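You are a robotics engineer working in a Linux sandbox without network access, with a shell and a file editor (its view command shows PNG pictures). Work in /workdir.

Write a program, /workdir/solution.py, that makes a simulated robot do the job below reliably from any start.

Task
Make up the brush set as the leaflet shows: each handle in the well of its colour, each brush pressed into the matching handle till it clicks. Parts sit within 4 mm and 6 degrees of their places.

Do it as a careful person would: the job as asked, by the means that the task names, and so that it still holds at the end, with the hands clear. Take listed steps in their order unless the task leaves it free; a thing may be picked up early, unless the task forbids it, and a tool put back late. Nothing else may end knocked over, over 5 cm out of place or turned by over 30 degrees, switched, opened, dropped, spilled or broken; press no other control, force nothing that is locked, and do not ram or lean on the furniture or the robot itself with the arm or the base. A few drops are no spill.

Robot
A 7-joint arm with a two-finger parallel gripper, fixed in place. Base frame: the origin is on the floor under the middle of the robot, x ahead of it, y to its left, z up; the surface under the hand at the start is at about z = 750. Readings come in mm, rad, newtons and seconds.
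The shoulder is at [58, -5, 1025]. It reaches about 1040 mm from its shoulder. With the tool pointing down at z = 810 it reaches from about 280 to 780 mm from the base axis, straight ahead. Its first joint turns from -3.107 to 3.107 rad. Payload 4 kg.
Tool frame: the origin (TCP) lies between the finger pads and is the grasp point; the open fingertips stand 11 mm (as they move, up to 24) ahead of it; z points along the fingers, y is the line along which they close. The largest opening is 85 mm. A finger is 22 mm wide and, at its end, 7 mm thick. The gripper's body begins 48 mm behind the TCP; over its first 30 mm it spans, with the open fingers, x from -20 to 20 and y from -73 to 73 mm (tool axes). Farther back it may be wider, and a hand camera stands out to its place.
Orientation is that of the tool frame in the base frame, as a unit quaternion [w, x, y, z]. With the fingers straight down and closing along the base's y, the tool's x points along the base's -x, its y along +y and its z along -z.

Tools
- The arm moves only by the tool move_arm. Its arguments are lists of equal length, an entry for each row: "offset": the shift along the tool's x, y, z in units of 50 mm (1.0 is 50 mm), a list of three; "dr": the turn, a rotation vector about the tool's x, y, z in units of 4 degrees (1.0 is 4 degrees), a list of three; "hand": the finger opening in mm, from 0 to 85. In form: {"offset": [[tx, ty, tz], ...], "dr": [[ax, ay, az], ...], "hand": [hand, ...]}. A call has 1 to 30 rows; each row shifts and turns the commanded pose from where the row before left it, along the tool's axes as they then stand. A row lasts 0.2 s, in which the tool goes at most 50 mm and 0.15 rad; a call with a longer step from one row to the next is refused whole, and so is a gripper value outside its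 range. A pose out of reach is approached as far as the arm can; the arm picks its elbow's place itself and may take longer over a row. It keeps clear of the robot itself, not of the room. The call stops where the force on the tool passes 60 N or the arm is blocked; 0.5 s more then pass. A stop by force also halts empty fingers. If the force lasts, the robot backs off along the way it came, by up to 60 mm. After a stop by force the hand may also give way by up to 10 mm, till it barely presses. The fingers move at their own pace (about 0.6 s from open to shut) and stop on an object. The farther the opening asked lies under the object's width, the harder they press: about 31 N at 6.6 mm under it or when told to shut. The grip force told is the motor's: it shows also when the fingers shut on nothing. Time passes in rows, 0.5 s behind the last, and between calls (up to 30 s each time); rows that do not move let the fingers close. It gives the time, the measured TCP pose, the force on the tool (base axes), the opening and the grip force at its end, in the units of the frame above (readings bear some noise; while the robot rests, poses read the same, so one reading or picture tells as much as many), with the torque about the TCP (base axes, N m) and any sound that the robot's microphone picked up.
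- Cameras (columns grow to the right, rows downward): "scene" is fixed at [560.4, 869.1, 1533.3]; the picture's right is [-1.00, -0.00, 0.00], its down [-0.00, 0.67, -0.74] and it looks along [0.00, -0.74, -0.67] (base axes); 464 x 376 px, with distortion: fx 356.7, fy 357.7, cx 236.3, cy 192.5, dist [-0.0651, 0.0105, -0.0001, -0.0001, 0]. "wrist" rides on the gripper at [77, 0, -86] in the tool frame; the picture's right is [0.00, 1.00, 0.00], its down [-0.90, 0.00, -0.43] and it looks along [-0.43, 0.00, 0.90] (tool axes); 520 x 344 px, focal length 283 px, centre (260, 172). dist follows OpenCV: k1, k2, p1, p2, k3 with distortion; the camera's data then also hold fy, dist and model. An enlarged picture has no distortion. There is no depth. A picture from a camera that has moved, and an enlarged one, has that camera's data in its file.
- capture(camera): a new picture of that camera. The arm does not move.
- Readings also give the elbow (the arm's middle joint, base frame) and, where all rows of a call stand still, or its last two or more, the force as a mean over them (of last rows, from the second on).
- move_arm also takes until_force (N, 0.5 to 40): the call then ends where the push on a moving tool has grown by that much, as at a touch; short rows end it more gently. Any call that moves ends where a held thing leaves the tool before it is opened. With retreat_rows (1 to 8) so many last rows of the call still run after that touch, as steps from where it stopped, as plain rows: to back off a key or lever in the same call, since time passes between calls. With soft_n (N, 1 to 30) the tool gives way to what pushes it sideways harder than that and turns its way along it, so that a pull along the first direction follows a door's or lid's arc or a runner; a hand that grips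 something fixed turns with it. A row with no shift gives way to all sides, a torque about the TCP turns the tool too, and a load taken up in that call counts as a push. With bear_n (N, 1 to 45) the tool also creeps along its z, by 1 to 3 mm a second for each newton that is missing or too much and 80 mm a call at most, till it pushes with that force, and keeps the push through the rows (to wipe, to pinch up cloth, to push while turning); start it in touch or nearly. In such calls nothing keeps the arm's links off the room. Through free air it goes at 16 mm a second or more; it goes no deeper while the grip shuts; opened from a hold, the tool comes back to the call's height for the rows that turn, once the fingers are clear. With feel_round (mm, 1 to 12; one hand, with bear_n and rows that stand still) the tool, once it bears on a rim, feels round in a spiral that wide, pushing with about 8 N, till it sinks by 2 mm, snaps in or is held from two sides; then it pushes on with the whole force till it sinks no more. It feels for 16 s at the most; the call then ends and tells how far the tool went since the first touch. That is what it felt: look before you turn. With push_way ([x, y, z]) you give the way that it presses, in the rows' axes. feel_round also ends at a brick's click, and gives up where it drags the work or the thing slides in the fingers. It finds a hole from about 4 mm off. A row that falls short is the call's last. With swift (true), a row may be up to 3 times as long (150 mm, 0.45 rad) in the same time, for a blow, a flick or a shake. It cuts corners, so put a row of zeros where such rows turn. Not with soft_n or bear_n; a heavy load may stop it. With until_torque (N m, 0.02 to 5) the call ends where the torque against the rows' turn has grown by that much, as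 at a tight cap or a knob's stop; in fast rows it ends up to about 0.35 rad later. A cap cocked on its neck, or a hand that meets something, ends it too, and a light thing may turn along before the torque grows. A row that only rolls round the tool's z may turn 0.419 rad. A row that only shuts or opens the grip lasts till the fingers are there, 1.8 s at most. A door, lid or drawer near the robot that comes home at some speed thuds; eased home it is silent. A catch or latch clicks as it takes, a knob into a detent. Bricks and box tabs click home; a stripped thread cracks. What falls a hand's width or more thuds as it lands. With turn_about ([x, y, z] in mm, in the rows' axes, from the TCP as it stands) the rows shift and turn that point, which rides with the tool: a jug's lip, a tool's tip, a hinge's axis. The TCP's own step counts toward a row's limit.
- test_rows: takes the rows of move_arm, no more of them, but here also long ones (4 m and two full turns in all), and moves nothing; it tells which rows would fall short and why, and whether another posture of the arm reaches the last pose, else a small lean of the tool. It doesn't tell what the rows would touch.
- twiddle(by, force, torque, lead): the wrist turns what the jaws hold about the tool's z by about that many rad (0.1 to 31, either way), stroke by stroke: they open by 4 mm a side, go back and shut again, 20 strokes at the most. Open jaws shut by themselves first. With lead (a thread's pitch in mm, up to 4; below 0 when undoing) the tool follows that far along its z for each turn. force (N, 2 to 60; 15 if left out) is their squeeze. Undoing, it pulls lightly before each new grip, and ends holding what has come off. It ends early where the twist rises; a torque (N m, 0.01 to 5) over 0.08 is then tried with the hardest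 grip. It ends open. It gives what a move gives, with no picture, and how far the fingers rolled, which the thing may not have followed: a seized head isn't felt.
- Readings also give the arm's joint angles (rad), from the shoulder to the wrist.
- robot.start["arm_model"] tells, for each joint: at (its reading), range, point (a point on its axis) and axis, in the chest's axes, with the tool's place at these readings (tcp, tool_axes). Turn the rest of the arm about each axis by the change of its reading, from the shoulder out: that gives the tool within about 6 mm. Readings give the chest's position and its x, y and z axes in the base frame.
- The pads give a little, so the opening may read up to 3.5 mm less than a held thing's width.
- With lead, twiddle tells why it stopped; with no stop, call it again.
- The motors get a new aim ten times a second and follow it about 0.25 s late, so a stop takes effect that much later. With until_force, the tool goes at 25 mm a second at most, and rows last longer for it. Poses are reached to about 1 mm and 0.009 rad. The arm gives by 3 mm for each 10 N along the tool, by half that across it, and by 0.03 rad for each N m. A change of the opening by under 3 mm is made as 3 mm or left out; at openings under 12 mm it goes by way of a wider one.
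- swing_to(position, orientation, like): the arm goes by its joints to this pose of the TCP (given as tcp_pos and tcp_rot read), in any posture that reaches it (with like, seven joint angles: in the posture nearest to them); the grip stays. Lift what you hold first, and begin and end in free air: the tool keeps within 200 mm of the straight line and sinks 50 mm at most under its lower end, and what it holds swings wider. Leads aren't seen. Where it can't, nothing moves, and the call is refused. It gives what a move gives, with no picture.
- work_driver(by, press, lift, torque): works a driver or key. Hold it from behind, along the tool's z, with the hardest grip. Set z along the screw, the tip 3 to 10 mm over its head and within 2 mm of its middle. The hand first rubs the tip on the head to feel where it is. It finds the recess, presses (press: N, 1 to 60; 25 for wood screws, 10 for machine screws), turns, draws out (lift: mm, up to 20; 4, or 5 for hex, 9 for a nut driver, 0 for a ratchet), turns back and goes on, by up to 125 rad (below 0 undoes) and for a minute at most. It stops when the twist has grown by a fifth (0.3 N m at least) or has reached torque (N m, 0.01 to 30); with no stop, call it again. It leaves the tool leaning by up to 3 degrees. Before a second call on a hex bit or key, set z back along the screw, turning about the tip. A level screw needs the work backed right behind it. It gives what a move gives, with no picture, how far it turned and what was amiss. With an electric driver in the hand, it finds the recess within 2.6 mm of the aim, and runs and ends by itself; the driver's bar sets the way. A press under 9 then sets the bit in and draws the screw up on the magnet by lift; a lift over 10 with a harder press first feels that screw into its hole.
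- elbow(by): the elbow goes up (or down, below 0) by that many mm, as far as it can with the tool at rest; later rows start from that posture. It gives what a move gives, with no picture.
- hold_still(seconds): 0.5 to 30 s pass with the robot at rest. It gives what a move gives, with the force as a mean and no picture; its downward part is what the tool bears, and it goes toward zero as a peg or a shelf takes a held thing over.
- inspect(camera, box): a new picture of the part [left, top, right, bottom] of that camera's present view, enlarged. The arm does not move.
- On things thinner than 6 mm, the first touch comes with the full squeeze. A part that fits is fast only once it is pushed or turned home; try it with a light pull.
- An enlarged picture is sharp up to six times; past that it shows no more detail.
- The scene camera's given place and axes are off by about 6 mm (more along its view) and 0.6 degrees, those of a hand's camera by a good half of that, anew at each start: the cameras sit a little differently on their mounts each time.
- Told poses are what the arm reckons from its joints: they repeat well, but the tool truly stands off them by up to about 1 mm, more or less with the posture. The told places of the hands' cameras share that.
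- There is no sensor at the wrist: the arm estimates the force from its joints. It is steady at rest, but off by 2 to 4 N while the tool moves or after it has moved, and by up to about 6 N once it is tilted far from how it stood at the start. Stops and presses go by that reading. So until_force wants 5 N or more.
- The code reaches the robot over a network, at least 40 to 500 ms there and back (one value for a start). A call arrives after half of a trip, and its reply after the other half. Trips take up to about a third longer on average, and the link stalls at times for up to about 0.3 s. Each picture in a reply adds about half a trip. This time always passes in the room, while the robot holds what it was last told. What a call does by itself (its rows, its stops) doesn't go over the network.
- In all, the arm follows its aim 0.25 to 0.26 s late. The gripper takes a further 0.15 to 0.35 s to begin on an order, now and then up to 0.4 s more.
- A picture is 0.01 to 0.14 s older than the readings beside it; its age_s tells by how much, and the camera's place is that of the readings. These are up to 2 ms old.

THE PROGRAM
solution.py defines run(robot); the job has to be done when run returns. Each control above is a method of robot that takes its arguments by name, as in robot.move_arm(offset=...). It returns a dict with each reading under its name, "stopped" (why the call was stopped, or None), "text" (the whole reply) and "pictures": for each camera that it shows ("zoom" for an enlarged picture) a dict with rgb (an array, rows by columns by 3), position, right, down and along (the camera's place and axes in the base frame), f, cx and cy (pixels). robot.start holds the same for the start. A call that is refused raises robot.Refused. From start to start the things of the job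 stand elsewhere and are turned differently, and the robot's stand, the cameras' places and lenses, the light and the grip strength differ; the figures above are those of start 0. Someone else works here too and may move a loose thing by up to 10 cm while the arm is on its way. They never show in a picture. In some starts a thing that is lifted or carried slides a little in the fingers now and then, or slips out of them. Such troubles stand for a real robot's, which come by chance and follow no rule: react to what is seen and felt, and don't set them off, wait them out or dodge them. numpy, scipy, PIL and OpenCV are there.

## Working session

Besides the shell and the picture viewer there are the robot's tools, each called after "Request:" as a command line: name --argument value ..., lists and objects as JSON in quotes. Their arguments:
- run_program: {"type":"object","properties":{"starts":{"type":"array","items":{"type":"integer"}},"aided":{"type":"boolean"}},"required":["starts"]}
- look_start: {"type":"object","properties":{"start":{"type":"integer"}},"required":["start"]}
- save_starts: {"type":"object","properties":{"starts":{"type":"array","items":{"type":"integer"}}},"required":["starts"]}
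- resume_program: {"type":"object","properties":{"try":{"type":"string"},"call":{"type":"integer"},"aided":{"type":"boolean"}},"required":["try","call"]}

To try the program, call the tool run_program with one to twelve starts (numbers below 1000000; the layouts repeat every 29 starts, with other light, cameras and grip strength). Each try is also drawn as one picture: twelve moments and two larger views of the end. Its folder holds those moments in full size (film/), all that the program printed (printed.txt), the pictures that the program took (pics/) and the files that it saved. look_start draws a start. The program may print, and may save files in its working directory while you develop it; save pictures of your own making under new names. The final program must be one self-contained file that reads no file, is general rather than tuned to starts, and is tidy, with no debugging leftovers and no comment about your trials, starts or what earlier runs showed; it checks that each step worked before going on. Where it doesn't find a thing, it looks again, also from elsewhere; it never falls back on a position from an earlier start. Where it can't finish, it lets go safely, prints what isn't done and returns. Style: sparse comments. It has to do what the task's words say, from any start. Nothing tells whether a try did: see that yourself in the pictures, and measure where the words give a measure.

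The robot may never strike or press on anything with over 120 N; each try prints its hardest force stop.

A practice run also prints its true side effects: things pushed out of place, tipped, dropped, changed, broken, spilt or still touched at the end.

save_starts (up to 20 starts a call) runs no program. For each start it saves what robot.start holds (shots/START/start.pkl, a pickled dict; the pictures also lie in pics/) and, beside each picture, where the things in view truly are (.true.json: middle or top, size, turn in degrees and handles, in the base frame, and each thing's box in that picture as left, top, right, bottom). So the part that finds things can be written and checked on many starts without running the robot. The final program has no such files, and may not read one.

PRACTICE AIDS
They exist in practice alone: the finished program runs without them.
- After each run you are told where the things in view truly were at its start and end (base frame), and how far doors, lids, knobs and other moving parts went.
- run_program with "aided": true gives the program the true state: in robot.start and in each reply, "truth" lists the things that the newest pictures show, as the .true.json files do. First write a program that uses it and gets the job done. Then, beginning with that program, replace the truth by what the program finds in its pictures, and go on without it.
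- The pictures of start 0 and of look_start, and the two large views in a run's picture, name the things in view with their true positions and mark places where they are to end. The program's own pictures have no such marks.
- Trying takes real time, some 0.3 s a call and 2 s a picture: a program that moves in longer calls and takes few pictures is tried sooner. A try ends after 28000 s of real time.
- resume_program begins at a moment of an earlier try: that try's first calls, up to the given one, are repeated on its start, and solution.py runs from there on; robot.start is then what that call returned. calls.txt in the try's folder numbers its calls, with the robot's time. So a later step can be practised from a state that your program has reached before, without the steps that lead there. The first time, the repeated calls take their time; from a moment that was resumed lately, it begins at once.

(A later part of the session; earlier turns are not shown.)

```bash
cd /workdir && ls && cat build.sh && wc -l src/*.py
```

```text
__pycache__
build.sh
dev
pics
runs
shots
solution.py
src
start0
tmp
#!/bin/sh
# build.sh dev|final
cd /workdir
if [ "$1" = final ]; then cat src/[0-9]*.py | grep -v '^ *dbg[_a-z]*(' > solution.py
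else cat src/[0-9]*.py dev/dbg.py > solution.py; fi
python3 -m py_compile solution.py && wc -l solution.py
  124 src/10_base.py
  155 src/15_shapes.py
  113 src/20_arm.py
  207 src/30_view.py
  206 src/40_find.py
  137 src/50_plan.py
  494 src/60_job.py
 1436 total
```

```bash
cd /workdir && cat src/10_base.py src/15_shapes.py src/20_arm.py
```

```text
"""Makes up the tube brush set: handles into their wells, then brushes into the handles."""
from collections import Counter
from contextlib import suppress
from dataclasses import dataclass, replace
from functools import lru_cache
from itertools import chain, product

import cv2
import numpy as np
from scipy import ndimage
from scipy.optimize import least_squares
from scipy.spatial.transform import Rotation

COLOURS = ("red", "orange", "yellow", "green", "blue", "purple")
TABLE_Z = 750.0

# Kit sizes in mm. Kit frame: origin on the table under the stand's middle, x to the back, y to the red end.
STAND_TOP, WELL_FLOOR, BOARD_TOP, RACK_TOP = 44.0, 18.0, 12.0, 28.0
WELL_X, WELL_R, PITCH = 8.0, 9.65, 46.0
LABEL_X, LABEL_HALF = -18.5, (9.5, 15.5)
PAINT = np.array([[.80, .15, .17], [.95, .48, .15], [.95, .80, .20], [.22, .62, .33], [.18, .37, .78], [.48, .22, .66]])
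BOARD = (-270, -330, -50), (80, 330, BOARD_TOP)
RACKS = ((-220, -305, 0), (-40, -195, RACK_TOP)), ((-220, 195, 0), (-40, 305, RACK_TOP))
STAND = (-40, -150, 0), (40, 150, STAND_TOP)
BACKDROP = (115, -900, 0), (400, 900, 900)
CARTON_SIZE = (220.0, 240.0, 110.0)
HANDLE_LENGTH, HANDLE_R, GROOVE_PITCH = 70.0, 9.0, 5.0
HANDLE_RINGS = [(0.0, 7.2), (2.0, 8.55), (5.0, 9.0), (69.0, 9.0), (70.0, 8.0)]
BRUSH_LENGTH, PLUG_LENGTH, BRISTLES = 121.0, 14.0, (57.0, 114.0)
BRISTLE_R = (6.0, 8.0, 10.0, 12.5, 15.0, 18.0)
COLLAR = [(14.0, 6.27), (22.9, 6.27), (25.8, 3.2)]
BEAD = [(114.0, 2.7), (118.0, 2.7), (120.0, 1.9), (121.0, 0.5)]

# For each colour, the least saturation at each hue; wood and cardboard lie between orange and yellow.
TINTS = (((-16, -10, 8, 11), (1, .32, .32, .4)), ((11, 19, 21.5, 23.5, 27, 31), (.4, .4, .55, .72, .76, 1)),
         ((34, 38, 40.5, 50, 66), (1, .66, .52, .54, .44)), ((66, 80, 150, 165), (.36, .26, .25, 1)),
         ((190, 200, 248), (1, .2, .17)), ((252, 300, 335, 344), (.17, .17, .25, 1)))
PLAIN, HIDDEN = 6, 7
BOARD_PAINT = np.array([1.18, 1.0, 0.8])

# Camera stations over the kit (x, y, turn); the second round is for what the first has missed.
SURVEYS = (((-130, 300), (-130, 100), (-130, -100), (-130, -300), (-260, -340), (-260, -120), (-260, 100),
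            (-260, 320), (-390, 280), (-390, 0), (-390, -280)),
           ((-330, -330, -1.6), (-130, -400, -1.6), (-20, -330, -1.6), (-130, -60, -1.6), (-330, 60, -1.6),
            (-330, 380, -1.6), (-160, 400, -1.6), (-20, 300, -1.6), (-20, 0, -1.6)))
HOVER, ROLL, RELEASE = 24, 16, 10
# Spots to feel for an opening (ahead of the camera, sideways), in rounds; depth is what a camera tells least well.
NUDGES = (((0, 0), (3, 0), (-3, 0)), ((0, 0), (5.5, 0), (-5.5, 0)), ((1, 2.5), (1, -2.5), (-2, 2.5), (-2, -2.5)))
PRESSES = (18, 28, 38)
FAIR_MERIT = 1.0
OUT_OF_REACH = "out of reach"

UP = np.array([0.0, 0.0, 1.0])
DOWN = np.diag([-1.0, 1.0, -1.0])


def vec(*values):
    return np.array(values, float)


def unit(v):
    return v / np.maximum(np.linalg.norm(v, axis=-1, keepdims=True), 1e-9)


def turn(rotvec):
    return Rotation.from_rotvec(rotvec).as_matrix()


def rotvec(matrix):
    return Rotation.from_matrix(matrix).as_rotvec()


def wrap(angle):
    return (angle + np.pi) % (2 * np.pi) - np.pi


def heading(v):
    return np.arctan2(v[..., 1], v[..., 0])


def across(axis):
    """Two unit vectors at right angles to the axis and to each other."""
    first = unit(np.cross(axis, UP if abs(axis[2]) < 0.9 else vec(1, 0, 0)))
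    return first, np.cross(axis, first)


def aimed(azimuth, lean):
    """Tool axes for fingers that lean from straight down towards the azimuth, camera on the low side."""
    return turn(UP * azimuth) @ turn(vec(0, -lean, 0)) @ DOWN


def well_y(colour):
    return PITCH * (2.5 - colour)


@dataclass
class Pose:
    pos: np.ndarray
    rot: np.ndarray

    def out(self, points):
        return self.pos + np.asarray(points, float) @ self.rot.T

    def into(self, points):
        return (np.asarray(points, float) - self.pos) @ self.rot

    def moved(self, shift):
        return Pose(self.pos + shift, self.rot)

    def at_height(self, z):
        return Pose(vec(self.pos[0], self.pos[1], z), self.rot)

    def near(self, other, distance, angle):
        return np.linalg.norm(self.pos - other.pos) < distance and np.linalg.norm(rotvec(self.rot.T @ other.rot)) < angle

    @property
    def yaw(self):
        return heading(self.rot[:, 0])


class Trouble(Exception):
    """A step did not work as planned."""




@dataclass
class Part:
    """A handle or a brush. The axis runs from the foot, which goes in first, to the top."""
    brush: bool
    colour: int
    foot: np.ndarray
    axis: np.ndarray
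    grasp: str = "body"

    @property
    def key(self):
        return self.brush, self.colour

    @property
    def name(self):
        return COLOURS[self.colour] + (" brush" if self.brush else " handle")

    @property
    def length(self):
        return BRUSH_LENGTH if self.brush else HANDLE_LENGTH

    @property
    def radius(self):
        return BRISTLE_R[self.colour] if self.brush else HANDLE_R

    @property
    def body(self):
        """The thick stretch of the axis."""
        return BRISTLES if self.brush else (0.0, HANDLE_LENGTH)

    @property
    def width(self):
        """What the fingers have between them."""
        return {"body": 2 * self.radius, "collar": 2 * COLLAR[0][1], "ends": self.length}[self.grasp]

    @property
    def middle(self):
        return self.at(self.length / 2)

    @property
    def pieces(self):
        """The coloured convex pieces, as rings (place on the axis, radius); the body comes first."""
        if self.brush:
            low, high, radius = *BRISTLES, self.radius - 0.3
            return [[(low, 0.6 * radius), (low + 2, radius), (high - 2, radius), (high, 0.6 * radius)], COLLAR, BEAD]
        return [HANDLE_RINGS]

    @property
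    def slabs(self):
        """The whole part as short cylinders, two rings each."""
        cuts = np.linspace(*self.body, 5)
        slabs = [[(low, self.radius), (high, self.radius)] for low, high in zip(cuts, cuts[1:])]
        if self.brush:
            slabs += [[(0, 3.5), (PLUG_LENGTH, 3.5)], COLLAR[::2], [(25, 2), (BRISTLES[0], 2)], BEAD[::2]]
        return slabs

    @property
    def skin(self):
        return np.vstack([self.rings(slab, 12) for slab in self.slabs])

    def at(self, place):
        return self.foot + np.multiply.outer(place, self.axis)

    def rings(self, rings, count=24, grow=0.0):
        angles = np.arange(count) * 2 * np.pi / count
        circle = np.column_stack([np.cos(angles), np.sin(angles)]) @ across(self.axis)
        return np.vstack([self.at(place) + (radius + grow) * circle for place, radius in rings])

    def out(self, pose):
        return replace(self, foot=pose.out(self.foot), axis=pose.rot @ self.axis)

    def into(self, pose):
        return replace(self, foot=pose.into(self.foot), axis=self.axis @ pose.rot)

    def slid(self, slide, swing):
        """For a part in the tool frame: slid along its axis and swung between the pads."""
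        rot = turn(vec(0, swing, 0))
        return self.out(Pose(10 * UP - rot @ (10 * UP + slide * self.axis), rot))

    def distance(self, point):
        return np.linalg.norm(point - self.at(np.clip((point - self.foot) @ self.axis, 0, self.length)))

    def gap(self, other):
        """The larger of the distances between the two parts' like ends."""
        return max(np.linalg.norm(self.at(s) - other.at(s)) for s in (0, self.length))


@dataclass
class Box:
    frame: Pose
    low: tuple
    high: tuple

    @property
    def lid(self):
        (x0, y0, _), (x1, y1, top) = self.low, self.high
        return self.frame.out([[x0, y0, top], [x1, y0, top], [x1, y1, top], [x0, y1, top]])

    def top_at(self, points):
        local = self.frame.into(points)[..., :2]
        inside = ((local > self.low[:2]) & (local < self.high[:2])).all(-1)
        return np.where(inside, self.frame.pos[2] + self.high[2], self.frame.pos[2])

    def hides(self, eye, points):
        """Whether the box stands between the eye and each point."""
        start = self.frame.into(eye)
        ways = self.frame.into(points) - start + 1e-6
        low, high = (np.add(self.low, 1.5) - start) / ways, (np.subtract(self.high, 1.5) - start) / ways
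        return np.minimum(low, high).max(-1) < np.minimum(np.maximum(low, high).min(-1), 1)


def finger_tip(opening):
    """How far the fingertips stand ahead of the TCP: the fingers shut along an arc."""
    return np.sqrt(57.5 ** 2 - (opening / 2 - 5.5) ** 2) - 33


def finger_sections(opening):
    """Cross-sections of both fingers in the tool frame: z, x from, x to, y from, y to."""
    tip, half = finger_tip(opening), opening / 2
    finger = np.array([[tip, -11, 11, half, half + 7], [tip - 7, -11, 11, half, half + 14],
                       [tip - 32, -11, 11, half, half + 16], [tip - 43, -14, 14, half, half + 32],
                       [tip - 60, -20, 20, half, half + 33], [-72, -20, 20, 0, max(66, half + 31)]])
    return [finger, finger * [1, 1, 1, -1, -1]]


HAND_SECTIONS = [np.array(sections, float) for sections in (
    [[-46, -20, 20, -38, 38], [-72, -20, 20, -66, 66], [-95, -38, 38, -45, 45], [-340, -45, 45, -45, 45]],
    [[-82, -57, 0, -25, 25], [-127, -57, 0, -25, 25]],
    [[-68, 60, 75, -16, 16], [-82, 20, 98, -16, 16], [-120, 20, 98, -16, 16]],
    [[-133, 0, 78, -50, 50], [-177, 0, 78, -50, 50]])]


def corners(sections):
    return sections[:, [[1, 3, 0], [2, 3, 0], [2, 4, 0], [1, 4, 0]]]


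def surface(solids, spacing):
    points = []
    for sections in solids:
        for near, far in zip(sections, sections[1:]):
            sizes = np.abs([far[0] - near[0], far[2] - far[1], far[4] - far[3]])
            grid = np.stack(np.meshgrid(*(np.linspace(0, 1, int(size / spacing) + 2) for size in sizes)), -1)
            t, u, v = grid[(grid % 1 == 0).any(-1)].T
            z, x0, x1, y0, y1 = (near + t[:, None] * (far - near)).T
            points.append(np.column_stack([x0 + u * (x1 - x0), y0 + v * (y1 - y0), z]))
    return np.vstack(points)


@lru_cache(maxsize=32)
def hand_skin(*openings):
    """Points on the hand in the tool frame, with the fingers at each of the openings."""
    fingers = [finger for opening in openings for finger in finger_sections(opening)]
    return np.unique(np.vstack([surface(fingers, 9.0), surface(HAND_SECTIONS, 16.0)]).round(1), axis=0)
def lean_and_yaw(rot):
    axis = np.cross(-UP, rot[:, 2])
    lean = unit(axis) * np.arctan2(np.linalg.norm(axis), -rot[2, 2])
    return lean, heading((turn(-lean) @ rot @ DOWN)[:, 0])


def between(start, end, winding=0, step=50.0, arc=False):
    """Poses from start (left out) to end, straight or round the base. The roll takes so many extra turns."""
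    (lean0, yaw0), (lean1, yaw1) = lean_and_yaw(start.rot), lean_and_yaw(end.rot)
    roll = wrap(yaw1 - yaw0) + 2 * np.pi * winding
    angle = np.hypot(roll, np.linalg.norm(lean1 - lean0)) + 0.3 * np.linalg.norm(lean1 - lean0)
    sweep = wrap(heading(end.pos) - heading(start.pos)) if arc else 0.0
    way = turn(-UP * sweep) @ end.pos - start.pos
    length = np.linalg.norm(way) + abs(sweep) * max(np.hypot(*start.pos[:2]), np.hypot(*end.pos[:2]))
    count = max(1, int(np.ceil(max(length / step, angle / 0.14))))
    return [Pose(turn(UP * sweep * s) @ (start.pos + s * way),
                 turn(lean0 + s * (lean1 - lean0)) @ turn(UP * (yaw0 + s * roll)) @ DOWN)
            for s in np.arange(1, count + 1) / count]


class Arm:
    """Keeps track of the commanded pose and turns lists of poses into rows."""

    def __init__(self, robot):
        self.robot = robot
        self.hand = 85.0
        self.clicked = False
        self.take(robot.start)
        self.aim = self.pose
        model = robot.start["arm_model"]
        joints = np.array(model["point"]) + robot.start["chest position"]
        self.shoulder = joints[1]
        self.span = np.linalg.norm(joints[3] - joints[1]) + np.linalg.norm(joints[5] - joints[3])
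        self.hand_length = np.linalg.norm(np.subtract(model["point"][5], model["tcp"]))

    def take(self, reply):
        w, x, y, z = reply["tcp_rot"]
        self.pose = Pose(np.array(reply["tcp_pos"], float), Rotation.from_quat([x, y, z, w]).as_matrix())
        self.force = np.array(reply["contact_force"], float)
        self.opening = reply["opening"]
        self.joints = np.array(reply["joint angles"], float)
        self.stopped = reply["stopped"] or (OUT_OF_REACH if OUT_OF_REACH in reply["text"] else "")
        self.clicked |= "snap" in reply["text"] or "click" in reply["text"]
        dbg_reply(self, reply)

    def slack(self, pos, rot):
        """How far the wrist stays inside the arm's span, in mm."""
        return self.span - np.linalg.norm(pos - self.hand_length * rot[..., 2] - self.shoulder, axis=-1)

    def windings(self, end):
        """Extra turns of the roll on the way to the pose, those first that suit the last joint's range."""
        roll = wrap(lean_and_yaw(end.rot)[1] - lean_and_yaw(self.aim.rot)[1])
        after = self.joints[6] + roll - wrap(heading(end.pos) - heading(self.aim.pos))
        other = -1 if after > 0 else 1
        return (0, other) if abs(after) < np.pi + 0.2 else (other, 0)

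    def rows(self, poses):
        pairs = list(zip([self.aim] + poses, poses))
        return dict(offset=[(a.into(b.pos) / 50).tolist() for a, b in pairs],
                    dr=[(np.degrees(rotvec(a.rot.T @ b.rot)) / 4).tolist() for a, b in pairs],
                    hand=[float(self.hand)] * len(poses))

    def can_follow(self, poses):
        kept = [poses[i] for i in np.unique(np.linspace(0, len(poses) - 1, 30).round().astype(int))]
        try:
            return "fall short" not in self.robot.test_rows(**self.rows(kept))["text"]
        except self.robot.Refused:
            return False

    def follow(self, poses, **options):
        """Runs through the poses, one a row. False if the call was stopped or a row fell short."""
        while poses:
            poses = between(self.aim, poses[0]) + poses[1:]
            chunk, poses = poses[:30], poses[30:]
            self.take(self.robot.move_arm(**self.rows(chunk), **options))
            self.aim = chunk[-1]
            dbg_sync(self)
            if self.stopped or not (options or self.aim.near(self.pose, 3.0, 0.013)):
                self.aim = self.pose
            if self.stopped:
                return False
        return True

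    def line(self, end, step=25.0, **options):
        return self.follow(between(self.aim, end, step=step), **options)

    def shift(self, by, step=25.0, **options):
        return self.line(self.aim.moved(by), step, **options)

    def grip(self, opening):
        self.hand = opening
        self.follow([self.aim])

    def home_in(self, goal, within=0.5, tip=np.zeros(3)):
        """Moves in free air until the tip, as measured, is where the goal has it. False if it stays off."""
        for _ in range(3):
            if np.linalg.norm(goal.out(tip) - self.pose.out(tip)) < within and goal.near(self.aim, 5.0, 0.005):
                break
            end = goal.moved(self.aim.out(tip) - self.pose.out(tip))
            if not self.follow(between(self.aim, end.moved(3 * UP), step=8.0) + [end]):
                break
        return np.linalg.norm(goal.out(tip) - self.pose.out(tip)) < within + 2 and goal.near(self.pose, 8.0, 0.03)

    def swing(self, end, like):
        x, y, z, w = Rotation.from_matrix(end.rot).as_quat().tolist()
        try:
            self.take(self.robot.swing_to(position=end.pos.tolist(), orientation=[w, x, y, z], like=like))
        except self.robot.Refused:
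            return False
        self.aim = self.pose if self.stopped else end
        return not self.stopped
```

```bash
cd /workdir && cat src/30_view.py src/40_find.py
```

```text
class View:
    """A picture with its camera. The mount's error (shift, then turn, in camera axes) is taken out."""

    def __init__(self, picture, mount=np.zeros(6), gain=np.ones(3)):
        raw = picture["rgb"].astype(np.float32)
        self.rgb = np.where(raw > 250, raw, np.minimum(raw * gain, 255)).astype(np.float32)
        self.told = Pose(np.array(picture["position"], float), Rotation.from_matrix(
            np.column_stack([picture["right"], picture["down"], picture["along"]])).as_matrix())
        self.focal = vec(picture["f"], picture.get("fy", picture["f"]))
        self.centre = vec(picture["cx"], picture["cy"])
        self.dist = picture.get("dist", (0.0, 0.0))
        self.size = vec(*self.rgb.shape[1::-1])
        self.remount(mount)
        hue, saturation, value = cv2.split(cv2.cvtColor(cv2.GaussianBlur(self.rgb, (0, 0), 0.6), cv2.COLOR_RGB2HSV))
        self.tint = np.full(hue.shape, PLAIN, np.uint8)
        self.boxes = []
        strength = saturation * (0.8 + value / 730) - 2 / (value + 1)
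        for colour, (hues, least) in enumerate(TINTS):
            mask = (strength > np.interp((hue + 16) % 360 - 16, hues, least, 2, 2)).astype(np.uint8)
            mask = cv2.morphologyEx(mask, cv2.MORPH_CLOSE, np.ones((3, 3))) * (self.tint == PLAIN)
            self.tint[cv2.morphologyEx(mask, cv2.MORPH_OPEN, np.ones((3, 3))) > 0] = colour

    def remount(self, mount):
        self.camera = Pose(self.told.out(mount[:3]), self.told.rot @ turn(mount[3:]))

    def project(self, points):
        local = self.camera.into(points)
        flat = local[..., :2] / np.maximum(local[..., 2:], 1.0)
        if self.dist[0]:
            square = np.minimum((flat ** 2).sum(-1, keepdims=True), 2.0)
            flat = flat * (1 + self.dist[0] * square + self.dist[1] * square ** 2)
        return self.centre + self.focal * flat

    def scale(self, point):
        """Pixels for each mm at that point."""
        return self.focal[0] / max(self.camera.into(point)[2], 1.0)

    def inside(self, uv, margin=1.0):
        return ((uv > margin) & (uv < self.size - margin)).all(-1)

    def hide(self, points):
        """Marks a convex thing's pixels as telling nothing about the parts."""
        if self.camera.into(points)[..., 2].min() > 3:
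            hull = cv2.convexHull(self.project(points).reshape(-1, 2).astype(np.int32))
            cv2.fillConvexPoly(self.tint, hull, HIDDEN)

    def sees(self, points):
        free = self.camera.into(points)[..., 2] > 20
        for box in self.boxes:
            free &= ~box.hides(self.camera.pos, points)
        return free

    def tints(self, uv):
        col, row = np.moveaxis(np.clip(uv, 0, self.size - 1).astype(int), -1, 0)
        return np.where(self.inside(uv, 0), self.tint[row, col], HIDDEN)

    def sample(self, uv, image=None):
        grid = (uv - 0.5).astype(np.float32)
        grid = grid if grid.ndim == 3 else grid[None]
        values = cv2.remap(self.rgb if image is None else image, grid, None, cv2.INTER_LINEAR)
        return values if uv.ndim == 3 else values[0]

    def strips(self, uv, normals, reach, image=None):
        """The picture along short lines through the points, from inside to outside."""
        steps = np.arange(-np.ceil(reach), np.ceil(reach) + 0.1, 0.5)
        return steps, self.sample(uv[:, None] + normals[:, None] * steps[:, None], image)


def peaks(steps, response):
    """Place and height of each row's maximum, finer than the steps."""
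    index = np.clip(response.argmax(1), 1, len(steps) - 2)
    before, top, after = (response[np.arange(len(index)), index + k] for k in (-1, 0, 1))
    fine = np.clip((before - after) / np.minimum(2 * (before - 2 * top + after), -1e-9), -1, 1)
    return steps[index] + fine * (steps[1] - steps[0]), top


def slope(values, sigma=2.0):
    return ndimage.gaussian_filter1d(values, sigma, axis=1, order=1, mode="nearest")


def stand_pattern(cell):
    x, y = np.meshgrid(np.arange(-33, 33.1, cell), np.arange(-141, 141.1, cell), indexing="ij")
    pattern = np.ones(x.shape + (3,), np.float32)
    for colour, paint in enumerate(PAINT):
        pattern[(abs(x - LABEL_X) < LABEL_HALF[0]) & (abs(y - well_y(colour)) < LABEL_HALF[1])] = paint
        pattern[np.hypot(x - WELL_X, y - well_y(colour)) < WELL_R] = 0.25
    return cv2.GaussianBlur(pattern, (0, 0), 2.0 / cell)


def match_stand(view, centre, yaws, radius, cell):
    """Best match of the stand's top near the centre: score and kit frame."""
    pattern = stand_pattern(cell)
    xs, ys = (np.arange(-(radius // cell) - n // 2, radius // cell + n // 2 + 1) * cell for n in pattern.shape[:2])
    grid = np.stack(np.meshgrid(xs, ys, [STAND_TOP], indexing="ij"), -1)[:, :, 0]
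    best = (-1.0, None)
    for yaw in yaws:
        frame = Pose(centre, turn(UP * yaw))
        flat = view.sample(view.project(frame.out(grid)))
        ripple = 3.0 * (np.indices(flat.shape).sum(0) % 2).astype(np.float32)
        _, score, _, (col, row) = cv2.minMaxLoc(cv2.matchTemplate(flat + ripple, pattern, cv2.TM_CCOEFF_NORMED))
        if score > best[0]:
            middle = vec(xs[row + pattern.shape[0] // 2], ys[col + pattern.shape[1] // 2], 0)
            best = (score, Pose(frame.out(middle), frame.rot))
    return best


def find_stand(view):
    score, kit = match_stand(view, vec(0, 0, TABLE_Z), np.radians(np.arange(0, 360, 5)), 1000, 5.5)
    return match_stand(view, kit.pos, kit.yaw + np.radians(np.arange(-5, 5.1, 1)), 20, 1.5)


def stand_marks(wells=range(6), labels=range(6)):
    """Points on the edges of wells and labels with their outward directions, in the kit frame."""
    angles = np.arange(32) * np.pi / 16
    ring = np.column_stack([np.cos(angles), np.sin(angles), 0 * angles])
    points = [vec(WELL_X, well_y(c), STAND_TOP) + WELL_R * ring for c in wells]
    normals = [ring] * len(points)
    for colour in labels:
        for axis, spread in ((0, np.linspace(-10, 10, 7)), (1, np.linspace(-4, 4, 5))):
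            for side in (-1, 1):
                normal = side * np.eye(3)[axis]
                middle = vec(LABEL_X, well_y(colour), STAND_TOP) + normal * LABEL_HALF[axis]
                points.append(middle + spread[:, None] * np.eye(3)[1 - axis])
                normals.append(np.tile(normal, (len(spread), 1)))
    return np.vstack(points), np.vstack(normals)


def image_normals(view, points, outward, tangents):
    uv = view.project(points)
    along = unit(view.project(points + 0.2 * tangents) - uv)
    normals = along[:, ::-1] * [1, -1]
    return uv, normals * np.sign(((view.project(points + 0.2 * outward) - uv) * normals).sum(1))[:, None]


def mark_edges(view, kit, marks, reach):
    """Where the marks' edges show: kit points, their picture places and picture normals."""
    points, outward = kit.out(marks[0]), marks[1] @ kit.rot.T
    uv, normals = image_normals(view, points, outward, np.cross(outward, UP))
    pixels = max(3.0, reach * view.scale(kit.out(STAND_TOP * UP)))
    steps, strip = view.strips(uv, normals, pixels)
    offset, strength = peaks(steps, slope(strip.min(2)))
    good = view.inside(uv, pixels + 1) & (abs(offset) < pixels - 1)
    if good.any():
        good &= strength > max(2.0, 0.3 * np.percentile(strength[good], 75))
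    return marks[0][good], (uv + normals * offset[:, None])[good], normals[good]


def calibrate(views, kit):
    """Fits the hand camera's mount and the kit frame to views of the stand."""
    marks = stand_marks()
    sigma = vec(4, 4, 6, 0.008, 0.008, 0.008, 50, 50, 3, 0.2)

    def frame(values):
        return Pose(vec(kit.pos[0], kit.pos[1], TABLE_Z) + values[6:9], turn(UP * (kit.yaw + values[9])))

    def errors(values):
        for view, _ in found:
            view.remount(values[:6])
        return np.concatenate([((view.project(frame(values).out(points)) - uv) * normals).sum(1)
                               for view, (points, uv, normals) in found] + [3 * values / sigma])

    matches = [(view, match_stand(view, kit.pos, [kit.yaw], 25, 1.0)) for view in views]
    found = [(view, mark_edges(view, near, marks, 3.5)) for view, (score, near) in matches if score > 0.45]
    if len(found) < 3:
        raise Trouble("the stand shows in too few pictures")
    values = np.zeros(10)
    for _ in range(3):
        values = least_squares(errors, values, loss="soft_l1", f_scale=0.5, x_scale=sigma).x
        found = [(view, mark_edges(view, frame(values), marks, 3.0)) for view, _ in found]
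    if np.median(abs(errors(values))) > 1.5:
        raise Trouble("the pictures of the stand don't agree")
    return values[:6], frame(values)


def white_balance(views, kit):
    """Gains that give the board its own colour."""
    board = kit.out(np.mgrid[-180:-60:5, -170:170:5, 12:13].reshape(3, -1).T)
    pixels = np.vstack([view.sample(view.project(board)) for view in views])
    pixels = pixels[(pixels.max(1) < 245) & (pixels.min(1) > 45)]
    return np.clip(BOARD_PAINT / np.median(pixels / pixels[:, 1:2], 0), 0.85, 1.15) if len(pixels) > 200 else np.ones(3)


def find_carton(views, kit, cell=2.0):
    """The carton beside the board, by the four edges of its top; None if none shows."""
    plane = np.moveaxis(np.mgrid[-600:200:cell, -800:800:cell, CARTON_SIZE[2]:CARTON_SIZE[2] + 1], 0, -1)[:, :, 0]
    rises, count = np.zeros((2, *plane.shape[:2])), 1.0
    for view in views:
        uv = view.project(kit.out(plane))
        seen = ndimage.binary_erosion((view.tints(uv) != HIDDEN) & view.sees(kit.out(plane)), iterations=2)
        rises += seen * np.clip(np.gradient(np.log(view.sample(uv)[..., 0] + 10)), -0.12, 0.12)
        count = count + seen
    rows, cols = (int(size / cell) for size in CARTON_SIZE[:2])
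    ends, sides = np.cumsum(rises[0] / count, 1), np.cumsum(rises[1] / count, 0)
    ends, sides = ends[:, cols:] - ends[:, :-cols], sides[rows:] - sides[:-rows]
    edges = np.stack([ends[:-rows], -ends[rows:], sides[:, :-cols], -sides[:, cols:]])
    score = np.sort(edges, 0)[1:3].sum(0) + 0.3 * edges.max(0)
    corner = plane[np.unravel_index(score.argmax(), score.shape)] * [1, 1, 0]
    return Box(kit, corner, corner + CARTON_SIZE) if score.max() > 4 else None


def mask_fingers(view, tool, opening):
    for finger in finger_sections(opening):
        rims = tool.out(corners(finger))
        for index in range(len(rims) - 2):
            view.hide(rims[index:index + 2])


def outline(view, part, spacing=1.5):
    """Points of the part's contour with their picture normals and the piece that each is on."""
    points, normals, pieces, hulls = [], [], [], []
    for index, rings in enumerate(part.pieces):
        cloud = part.rings(rings)
        uv = view.project(cloud).astype(np.float32)
        if view.camera.into(cloud)[:, 2].min() < 20 or not view.inside(uv, -3000).all():
            return np.zeros((0, 3)), np.zeros((0, 2)), np.zeros(0, int)
        order = cv2.convexHull(uv, returnPoints=False)[:, 0]
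        order = np.append(order, order[0])
        sides = np.diff(uv[order], axis=0)
        along = np.append(0, np.cumsum(np.linalg.norm(sides, axis=1)))
        stops = np.arange(0, along[-1], max(2.0, spacing * view.scale(cloud[0]) * (1 if index == 0 else 0.5)))
        points.append(np.column_stack([np.interp(stops, along, cloud[order, k]) for k in range(3)]))
        outward = unit(sides[:, ::-1] * [1, -1])
        normals.append(outward[np.searchsorted(along, stops, "right") - 1])
        pieces.append(np.full(len(stops), index))
        hulls.append((outward, (outward * uv[order[1:]]).sum(1)))
    points, normals, pieces = np.vstack(points), np.vstack(normals), np.concatenate(pieces)
    uv, free = view.project(points), view.sees(points)
    for index, (outward, limit) in enumerate(hulls):
        free &= (pieces == index) | ((uv @ outward.T - limit).max(1) > 1.0 * view.scale(part.middle))
    return points[free], normals[free], pieces[free]


def part_edges(view, part, reach):
    """Contour points, where their edges show in the picture, the normals there, and weights."""
    points, normals, pieces = outline(view, part)
    uv, scale = view.project(points), view.scale(part.middle)
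    seen = view.inside(uv, 3)
    points, normals, pieces, uv = points[seen], normals[seen], pieces[seen], uv[seen]
    if not len(points):
        return points, uv, normals, np.zeros(0)
    pixels = reach * scale + 2.5
    steps, colours = view.strips(uv, normals, pixels)
    tints = view.tints(uv[:, None] + normals[:, None] * steps[:, None])
    soft = (pieces == 0) & part.brush
    own = (tints == part.colour).astype(np.float32)
    response = np.where(soft[:, None], -slope(own, 2 + 1.5 * scale) * (2 + 1.5 * scale), -slope(own, 3) * 3) * 2.5
    if reach <= 1.0:
        change = np.linalg.norm(slope(np.sqrt(colours), 2), axis=2)
        response = np.where(soft[:, None], response, change * (ndimage.maximum_filter1d(response, 9) + 0.3) * 4)
    offset, strength = peaks(steps, response * np.exp(-0.5 * (steps / pixels) ** 2))
    beyond = view.tints(uv + normals * (offset[:, None] + 2.5))
    good = (strength > 0.35) & (abs(offset) < pixels - 1) & ((beyond == PLAIN) | (beyond == part.colour))
    weights = np.where(soft, 0.4, 1.0) / (0.15 * scale + 0.5)
    return points[good], (uv + normals * offset[:, None])[good], normals[good], weights[good]


def fit_part(part, views, reaches=(6, 3, 1.5, 1), prior=None, doubt=(20.0, 20.0, 0.5)):
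    """Fits the part's contour to the views. The prior's doubt: across and along its axis in mm, and in rad."""
    prior = prior or part
    frame = np.vstack([across(prior.axis), prior.axis])
    sigma = np.concatenate([np.ones(2) * doubt[0], [doubt[1]], np.ones(2) * doubt[2]])
    pivot = prior.at(np.mean(prior.body))

    def motion(values):
        rot = turn(values[3:] @ frame[:2])
        return Pose(pivot + values[:3] @ frame - rot @ pivot, rot)

    def errors(values):
        pose = motion(values)
        return np.concatenate([((view.project(pose.out(points)) - uv) * normals).sum(1) * weights
                               for view, points, uv, normals, weights in found])

    values = np.append(frame @ (part.at(np.mean(part.body)) - pivot), frame[:2] @ np.cross(prior.axis, part.axis))
    for reach in reaches:
        pose = motion(values)
        edges = [(view, *part_edges(view, prior.out(pose), reach)) for view in views]
        found = [(view, pose.into(points), *rest) for view, points, *rest in edges]
        for _ in range(3):
            now = errors(values)
            slopes = np.column_stack([errors(values + step) - now for step in np.eye(5) * 1e-4]) * 1e4
            trust = 0.1 / (1 + (now / (1.5 * reach)) ** 2)
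            values = values - np.linalg.solve((slopes.T * trust) @ slopes + np.diag(sigma ** -2),
                                              (slopes.T * trust) @ now + values / sigma ** 2)
    return prior.out(motion(values))


def fit_resting(part, views, reaches):
    """As fit_part, but a handle that stands or lies on a flat top does so exactly."""
    part = fit_part(part, views, reaches)
    floors = np.max([box.top_at(part.at([5, 35, 65])) for box in views[0].boxes], 0)
    height = part.middle[2] - floors[1]
    if part.brush or np.ptp(floors) > 1 and abs(part.axis[2]) < 0.96:
        return part
    if abs(part.axis[2]) > 0.96 and (15 if floors[1] > TABLE_Z + 20 else 0) < height < 55:
        axis, rest = UP * np.sign(part.axis[2]), HANDLE_LENGTH / 2
    elif abs(part.axis[2]) < 0.2 and abs(height - HANDLE_R) < 3:
        axis, rest = unit(part.axis * [1, 1, 0]), HANDLE_R
    else:
        return part
    foot = part.middle + (rest - height) * UP - axis * HANDLE_LENGTH / 2
    doubt = (20.0, 0.1, 0.003) if axis[2] else ((20.0, 0.3), 20.0, (0.01, 0.5))
    return fit_part(replace(part, foot=foot, axis=axis), views, reaches, doubt=doubt)


def agreement(part, views, least=0.4):
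    """From 0 to 1: how well the contour has the part's colour inside and none outside. NaN if it is hidden."""
    hits, counts, whole = np.zeros(3), np.zeros(3), np.ones(3)
    for view in views:
        points, normals, pieces = outline(view, part)
        uv, scale = view.project(points), view.scale(part.middle)
        depth = np.where((pieces == 0) & part.brush, 3.0, 1.5)[:, None] * scale + 0.5
        inner, deep, outer = (view.tints(uv + normals * depth * k) for k in (-1, -1.8, 1))
        inner = np.where(deep == part.colour, deep, inner)
        known = ((inner == PLAIN) | (inner == part.colour)) & (outer != HIDDEN)
        hits += np.bincount(pieces, known & (inner == part.colour) & (outer != part.colour), 3)
        counts += np.bincount(pieces, np.where(known, 1, 0.15 * (inner < PLAIN)), 3)
        whole = np.maximum(whole, np.bincount(pieces, minlength=3) * known.any())
    if counts[0] < least * max(whole[0], 25):
        return np.nan
    shares = vec(min(counts[0] / whole[0], 0.4) / 0.4 * 0.75 + 0.01, 0.25 * part.brush, 0)
    return hits / (counts + 0.1 * whole) @ shares / shares.sum()


def snugness(part, view):
    """From 0 to 1: how much of the contour near the part's foot lies right on edges of the picture."""
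    points, uv, normals, _ = part_edges(view, part, 1)
    misses = ((view.project(points) - uv) * normals).sum(1) / view.scale(part.at(15))
    near = [(some - part.foot) @ part.axis < 30 for some in (points, outline(view, part)[0])]
    return np.exp(-0.5 * (misses[near[0]] / 0.25) ** 2).sum() / (near[1].sum() + 1)


def right_way_round(handle, views):
    """The grooves are on the socket's half; without a clear sight of them, the upper end is the socket."""
    places, angles = np.arange(13, 57, 0.25), np.radians(np.arange(-60, 61, 10))[:, None, None]
    ripple = np.zeros(2)
    for view in views:
        side = unit(np.cross(handle.axis, view.camera.pos - handle.middle))
        skin = handle.at(places) + HANDLE_R * (np.cos(angles) * np.cross(side, handle.axis) + np.sin(angles) * side)
        uv = view.project(skin)
        if np.linalg.norm(uv[6, -1] - uv[6, 0]) > 60:
            shade = np.log(view.sample(uv).sum(-1) + 30)
            change = np.clip(np.diff(shade, axis=1), -0.03, 0.03) * (view.tints(uv) == handle.colour)[:, 1:]
            wave = change * np.exp(2j * np.pi * places[1:] / GROOVE_PITCH)
            ripple += [abs(half.sum(1)).mean() for half in (wave[:, :80], wave[:, -80:])]
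    turned = ripple[0] > ripple[1] if ripple.max() > 1.2 * ripple.min() + 0.1 else handle.axis[2] < -0.2
    return replace(handle, foot=handle.at(HANDLE_LENGTH), axis=-handle.axis) if turned else handle


def colour_clouds(views, cells, colours):
    """For each colour, the lumps of cells that show in that colour in nearly all views."""
    points = cells.reshape(-1, 3).astype(np.float32)
    votes = np.zeros((8, len(points)), np.uint8)
    for view in views:
        tints = view.tints(view.project(points))
        shown = np.flatnonzero(tints != HIDDEN)
        shown = shown[view.sees(points[shown])]
        votes[tints[shown], shown] += 1
    for colour in colours:
        solid = (votes[colour] >= 2) & (votes[colour] >= 2.5 * votes[PLAIN])
        lumps, count = ndimage.label(solid.reshape(cells.shape[:3]), np.ones((3, 3, 3)))
        weights = np.where(solid, votes[colour].astype(float) ** 2, 0)
        sizes = np.bincount(lumps.ravel(), weights, count + 1)
        for lump in np.argsort(-sizes)[:5]:
            inside = lumps.ravel() == lump
            if lump and inside.sum() > 12:
                yield colour, points[inside].astype(float), weights[inside]


def first_guess(model, cloud, weights, views, scatter):
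    """Searches for the resting pose, with the body's middle in the cloud, that covers most of the part's colour."""
    random = np.random.default_rng(0)
    low, high = model.body
    ring = 0.6 * model.radius * np.array([[1, 0], [0, 1], [-1, 0], [0, -1]])
    probes = [(place, *offset, 1) for place in np.linspace(low + 4, high - 4, 4) for offset in ring]
    probes += [(np.mean(COLLAR, 0)[0], 0, 0, 5)] if model.brush else []
    probes = np.array(probes) - [(low + high) / 2, 0, 0, 0]
    value = np.zeros(8)
    value[[model.colour, PLAIN]] = 1, -1
    centres = cloud[random.choice(len(cloud), 3000, p=weights / weights.sum())]
    axes = 0.1 * UP + scatter * random.normal(size=(3000, 3))
    for spread in (3.0, 2.0, 1.0, 0.0):
        axes = unit(axes)
        side = unit(np.cross(axes, [0.1, 0.2, 1.0]))
        points = centres[:, None] + probes[:, :3] @ np.stack([axes, side, np.cross(axes, side)], 1)
        score = sum(value[view.tints(view.project(points))] for view in views) @ probes[:, 3]
        feet = centres - axes * (low + high) / 2
        lowest = np.minimum(feet[:, 2], feet[:, 2] + axes[:, 2] * model.length) - TABLE_Z
        resting = (lowest > -4) & (lowest < 85) & (axes[:, 2] > -0.6)
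        best = np.argsort(-np.where(resting, score, -1e6))[:60].repeat(12)
        centres = centres[best] + spread * random.normal(size=(len(best), 3))
        axes = axes[best] + 0.03 * spread * random.normal(size=(len(best), 3))
    return replace(model, foot=feet[best[0]], axis=axes[0])


def find_parts(views, cells, wanted):
    """The wanted handles and brushes that show among the cells, by key."""
    candidates = []
    for colour, cloud, weights in colour_clouds(views, cells, {colour for _, colour in wanted}):
        centre = np.average(cloud, 0, weights)
        if any(score > 0.8 and part.colour == colour and part.distance(centre) < 15 for score, part in candidates):
            continue
        near = [view for view in views if view.sees(centre + 10 * UP) and view.inside(view.project(centre), -20)]
        for brush in (False, True) if near else ():
            for scatter in (0.003, vec(2, 2, 0.2), 1.0):
                guess = first_guess(Part(brush, colour, centre, UP), cloud, weights, near, scatter)
                part = fit_resting(guess, near, (6, 3, 2))
                candidates.append((np.nan_to_num(agreement(part, near)), part))
    found = {}
    for score, part in sorted(candidates, key=lambda entry: -entry[0]):
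        taken = any(other.distance(part.at(np.mean(part.body))) < 14 for other in found.values())
        if score > 0.45 and part.key not in found and not taken:
            found[part.key] = part if part.brush else right_way_round(part, [])
    return {key: part for key, part in found.items() if key in wanted}
```

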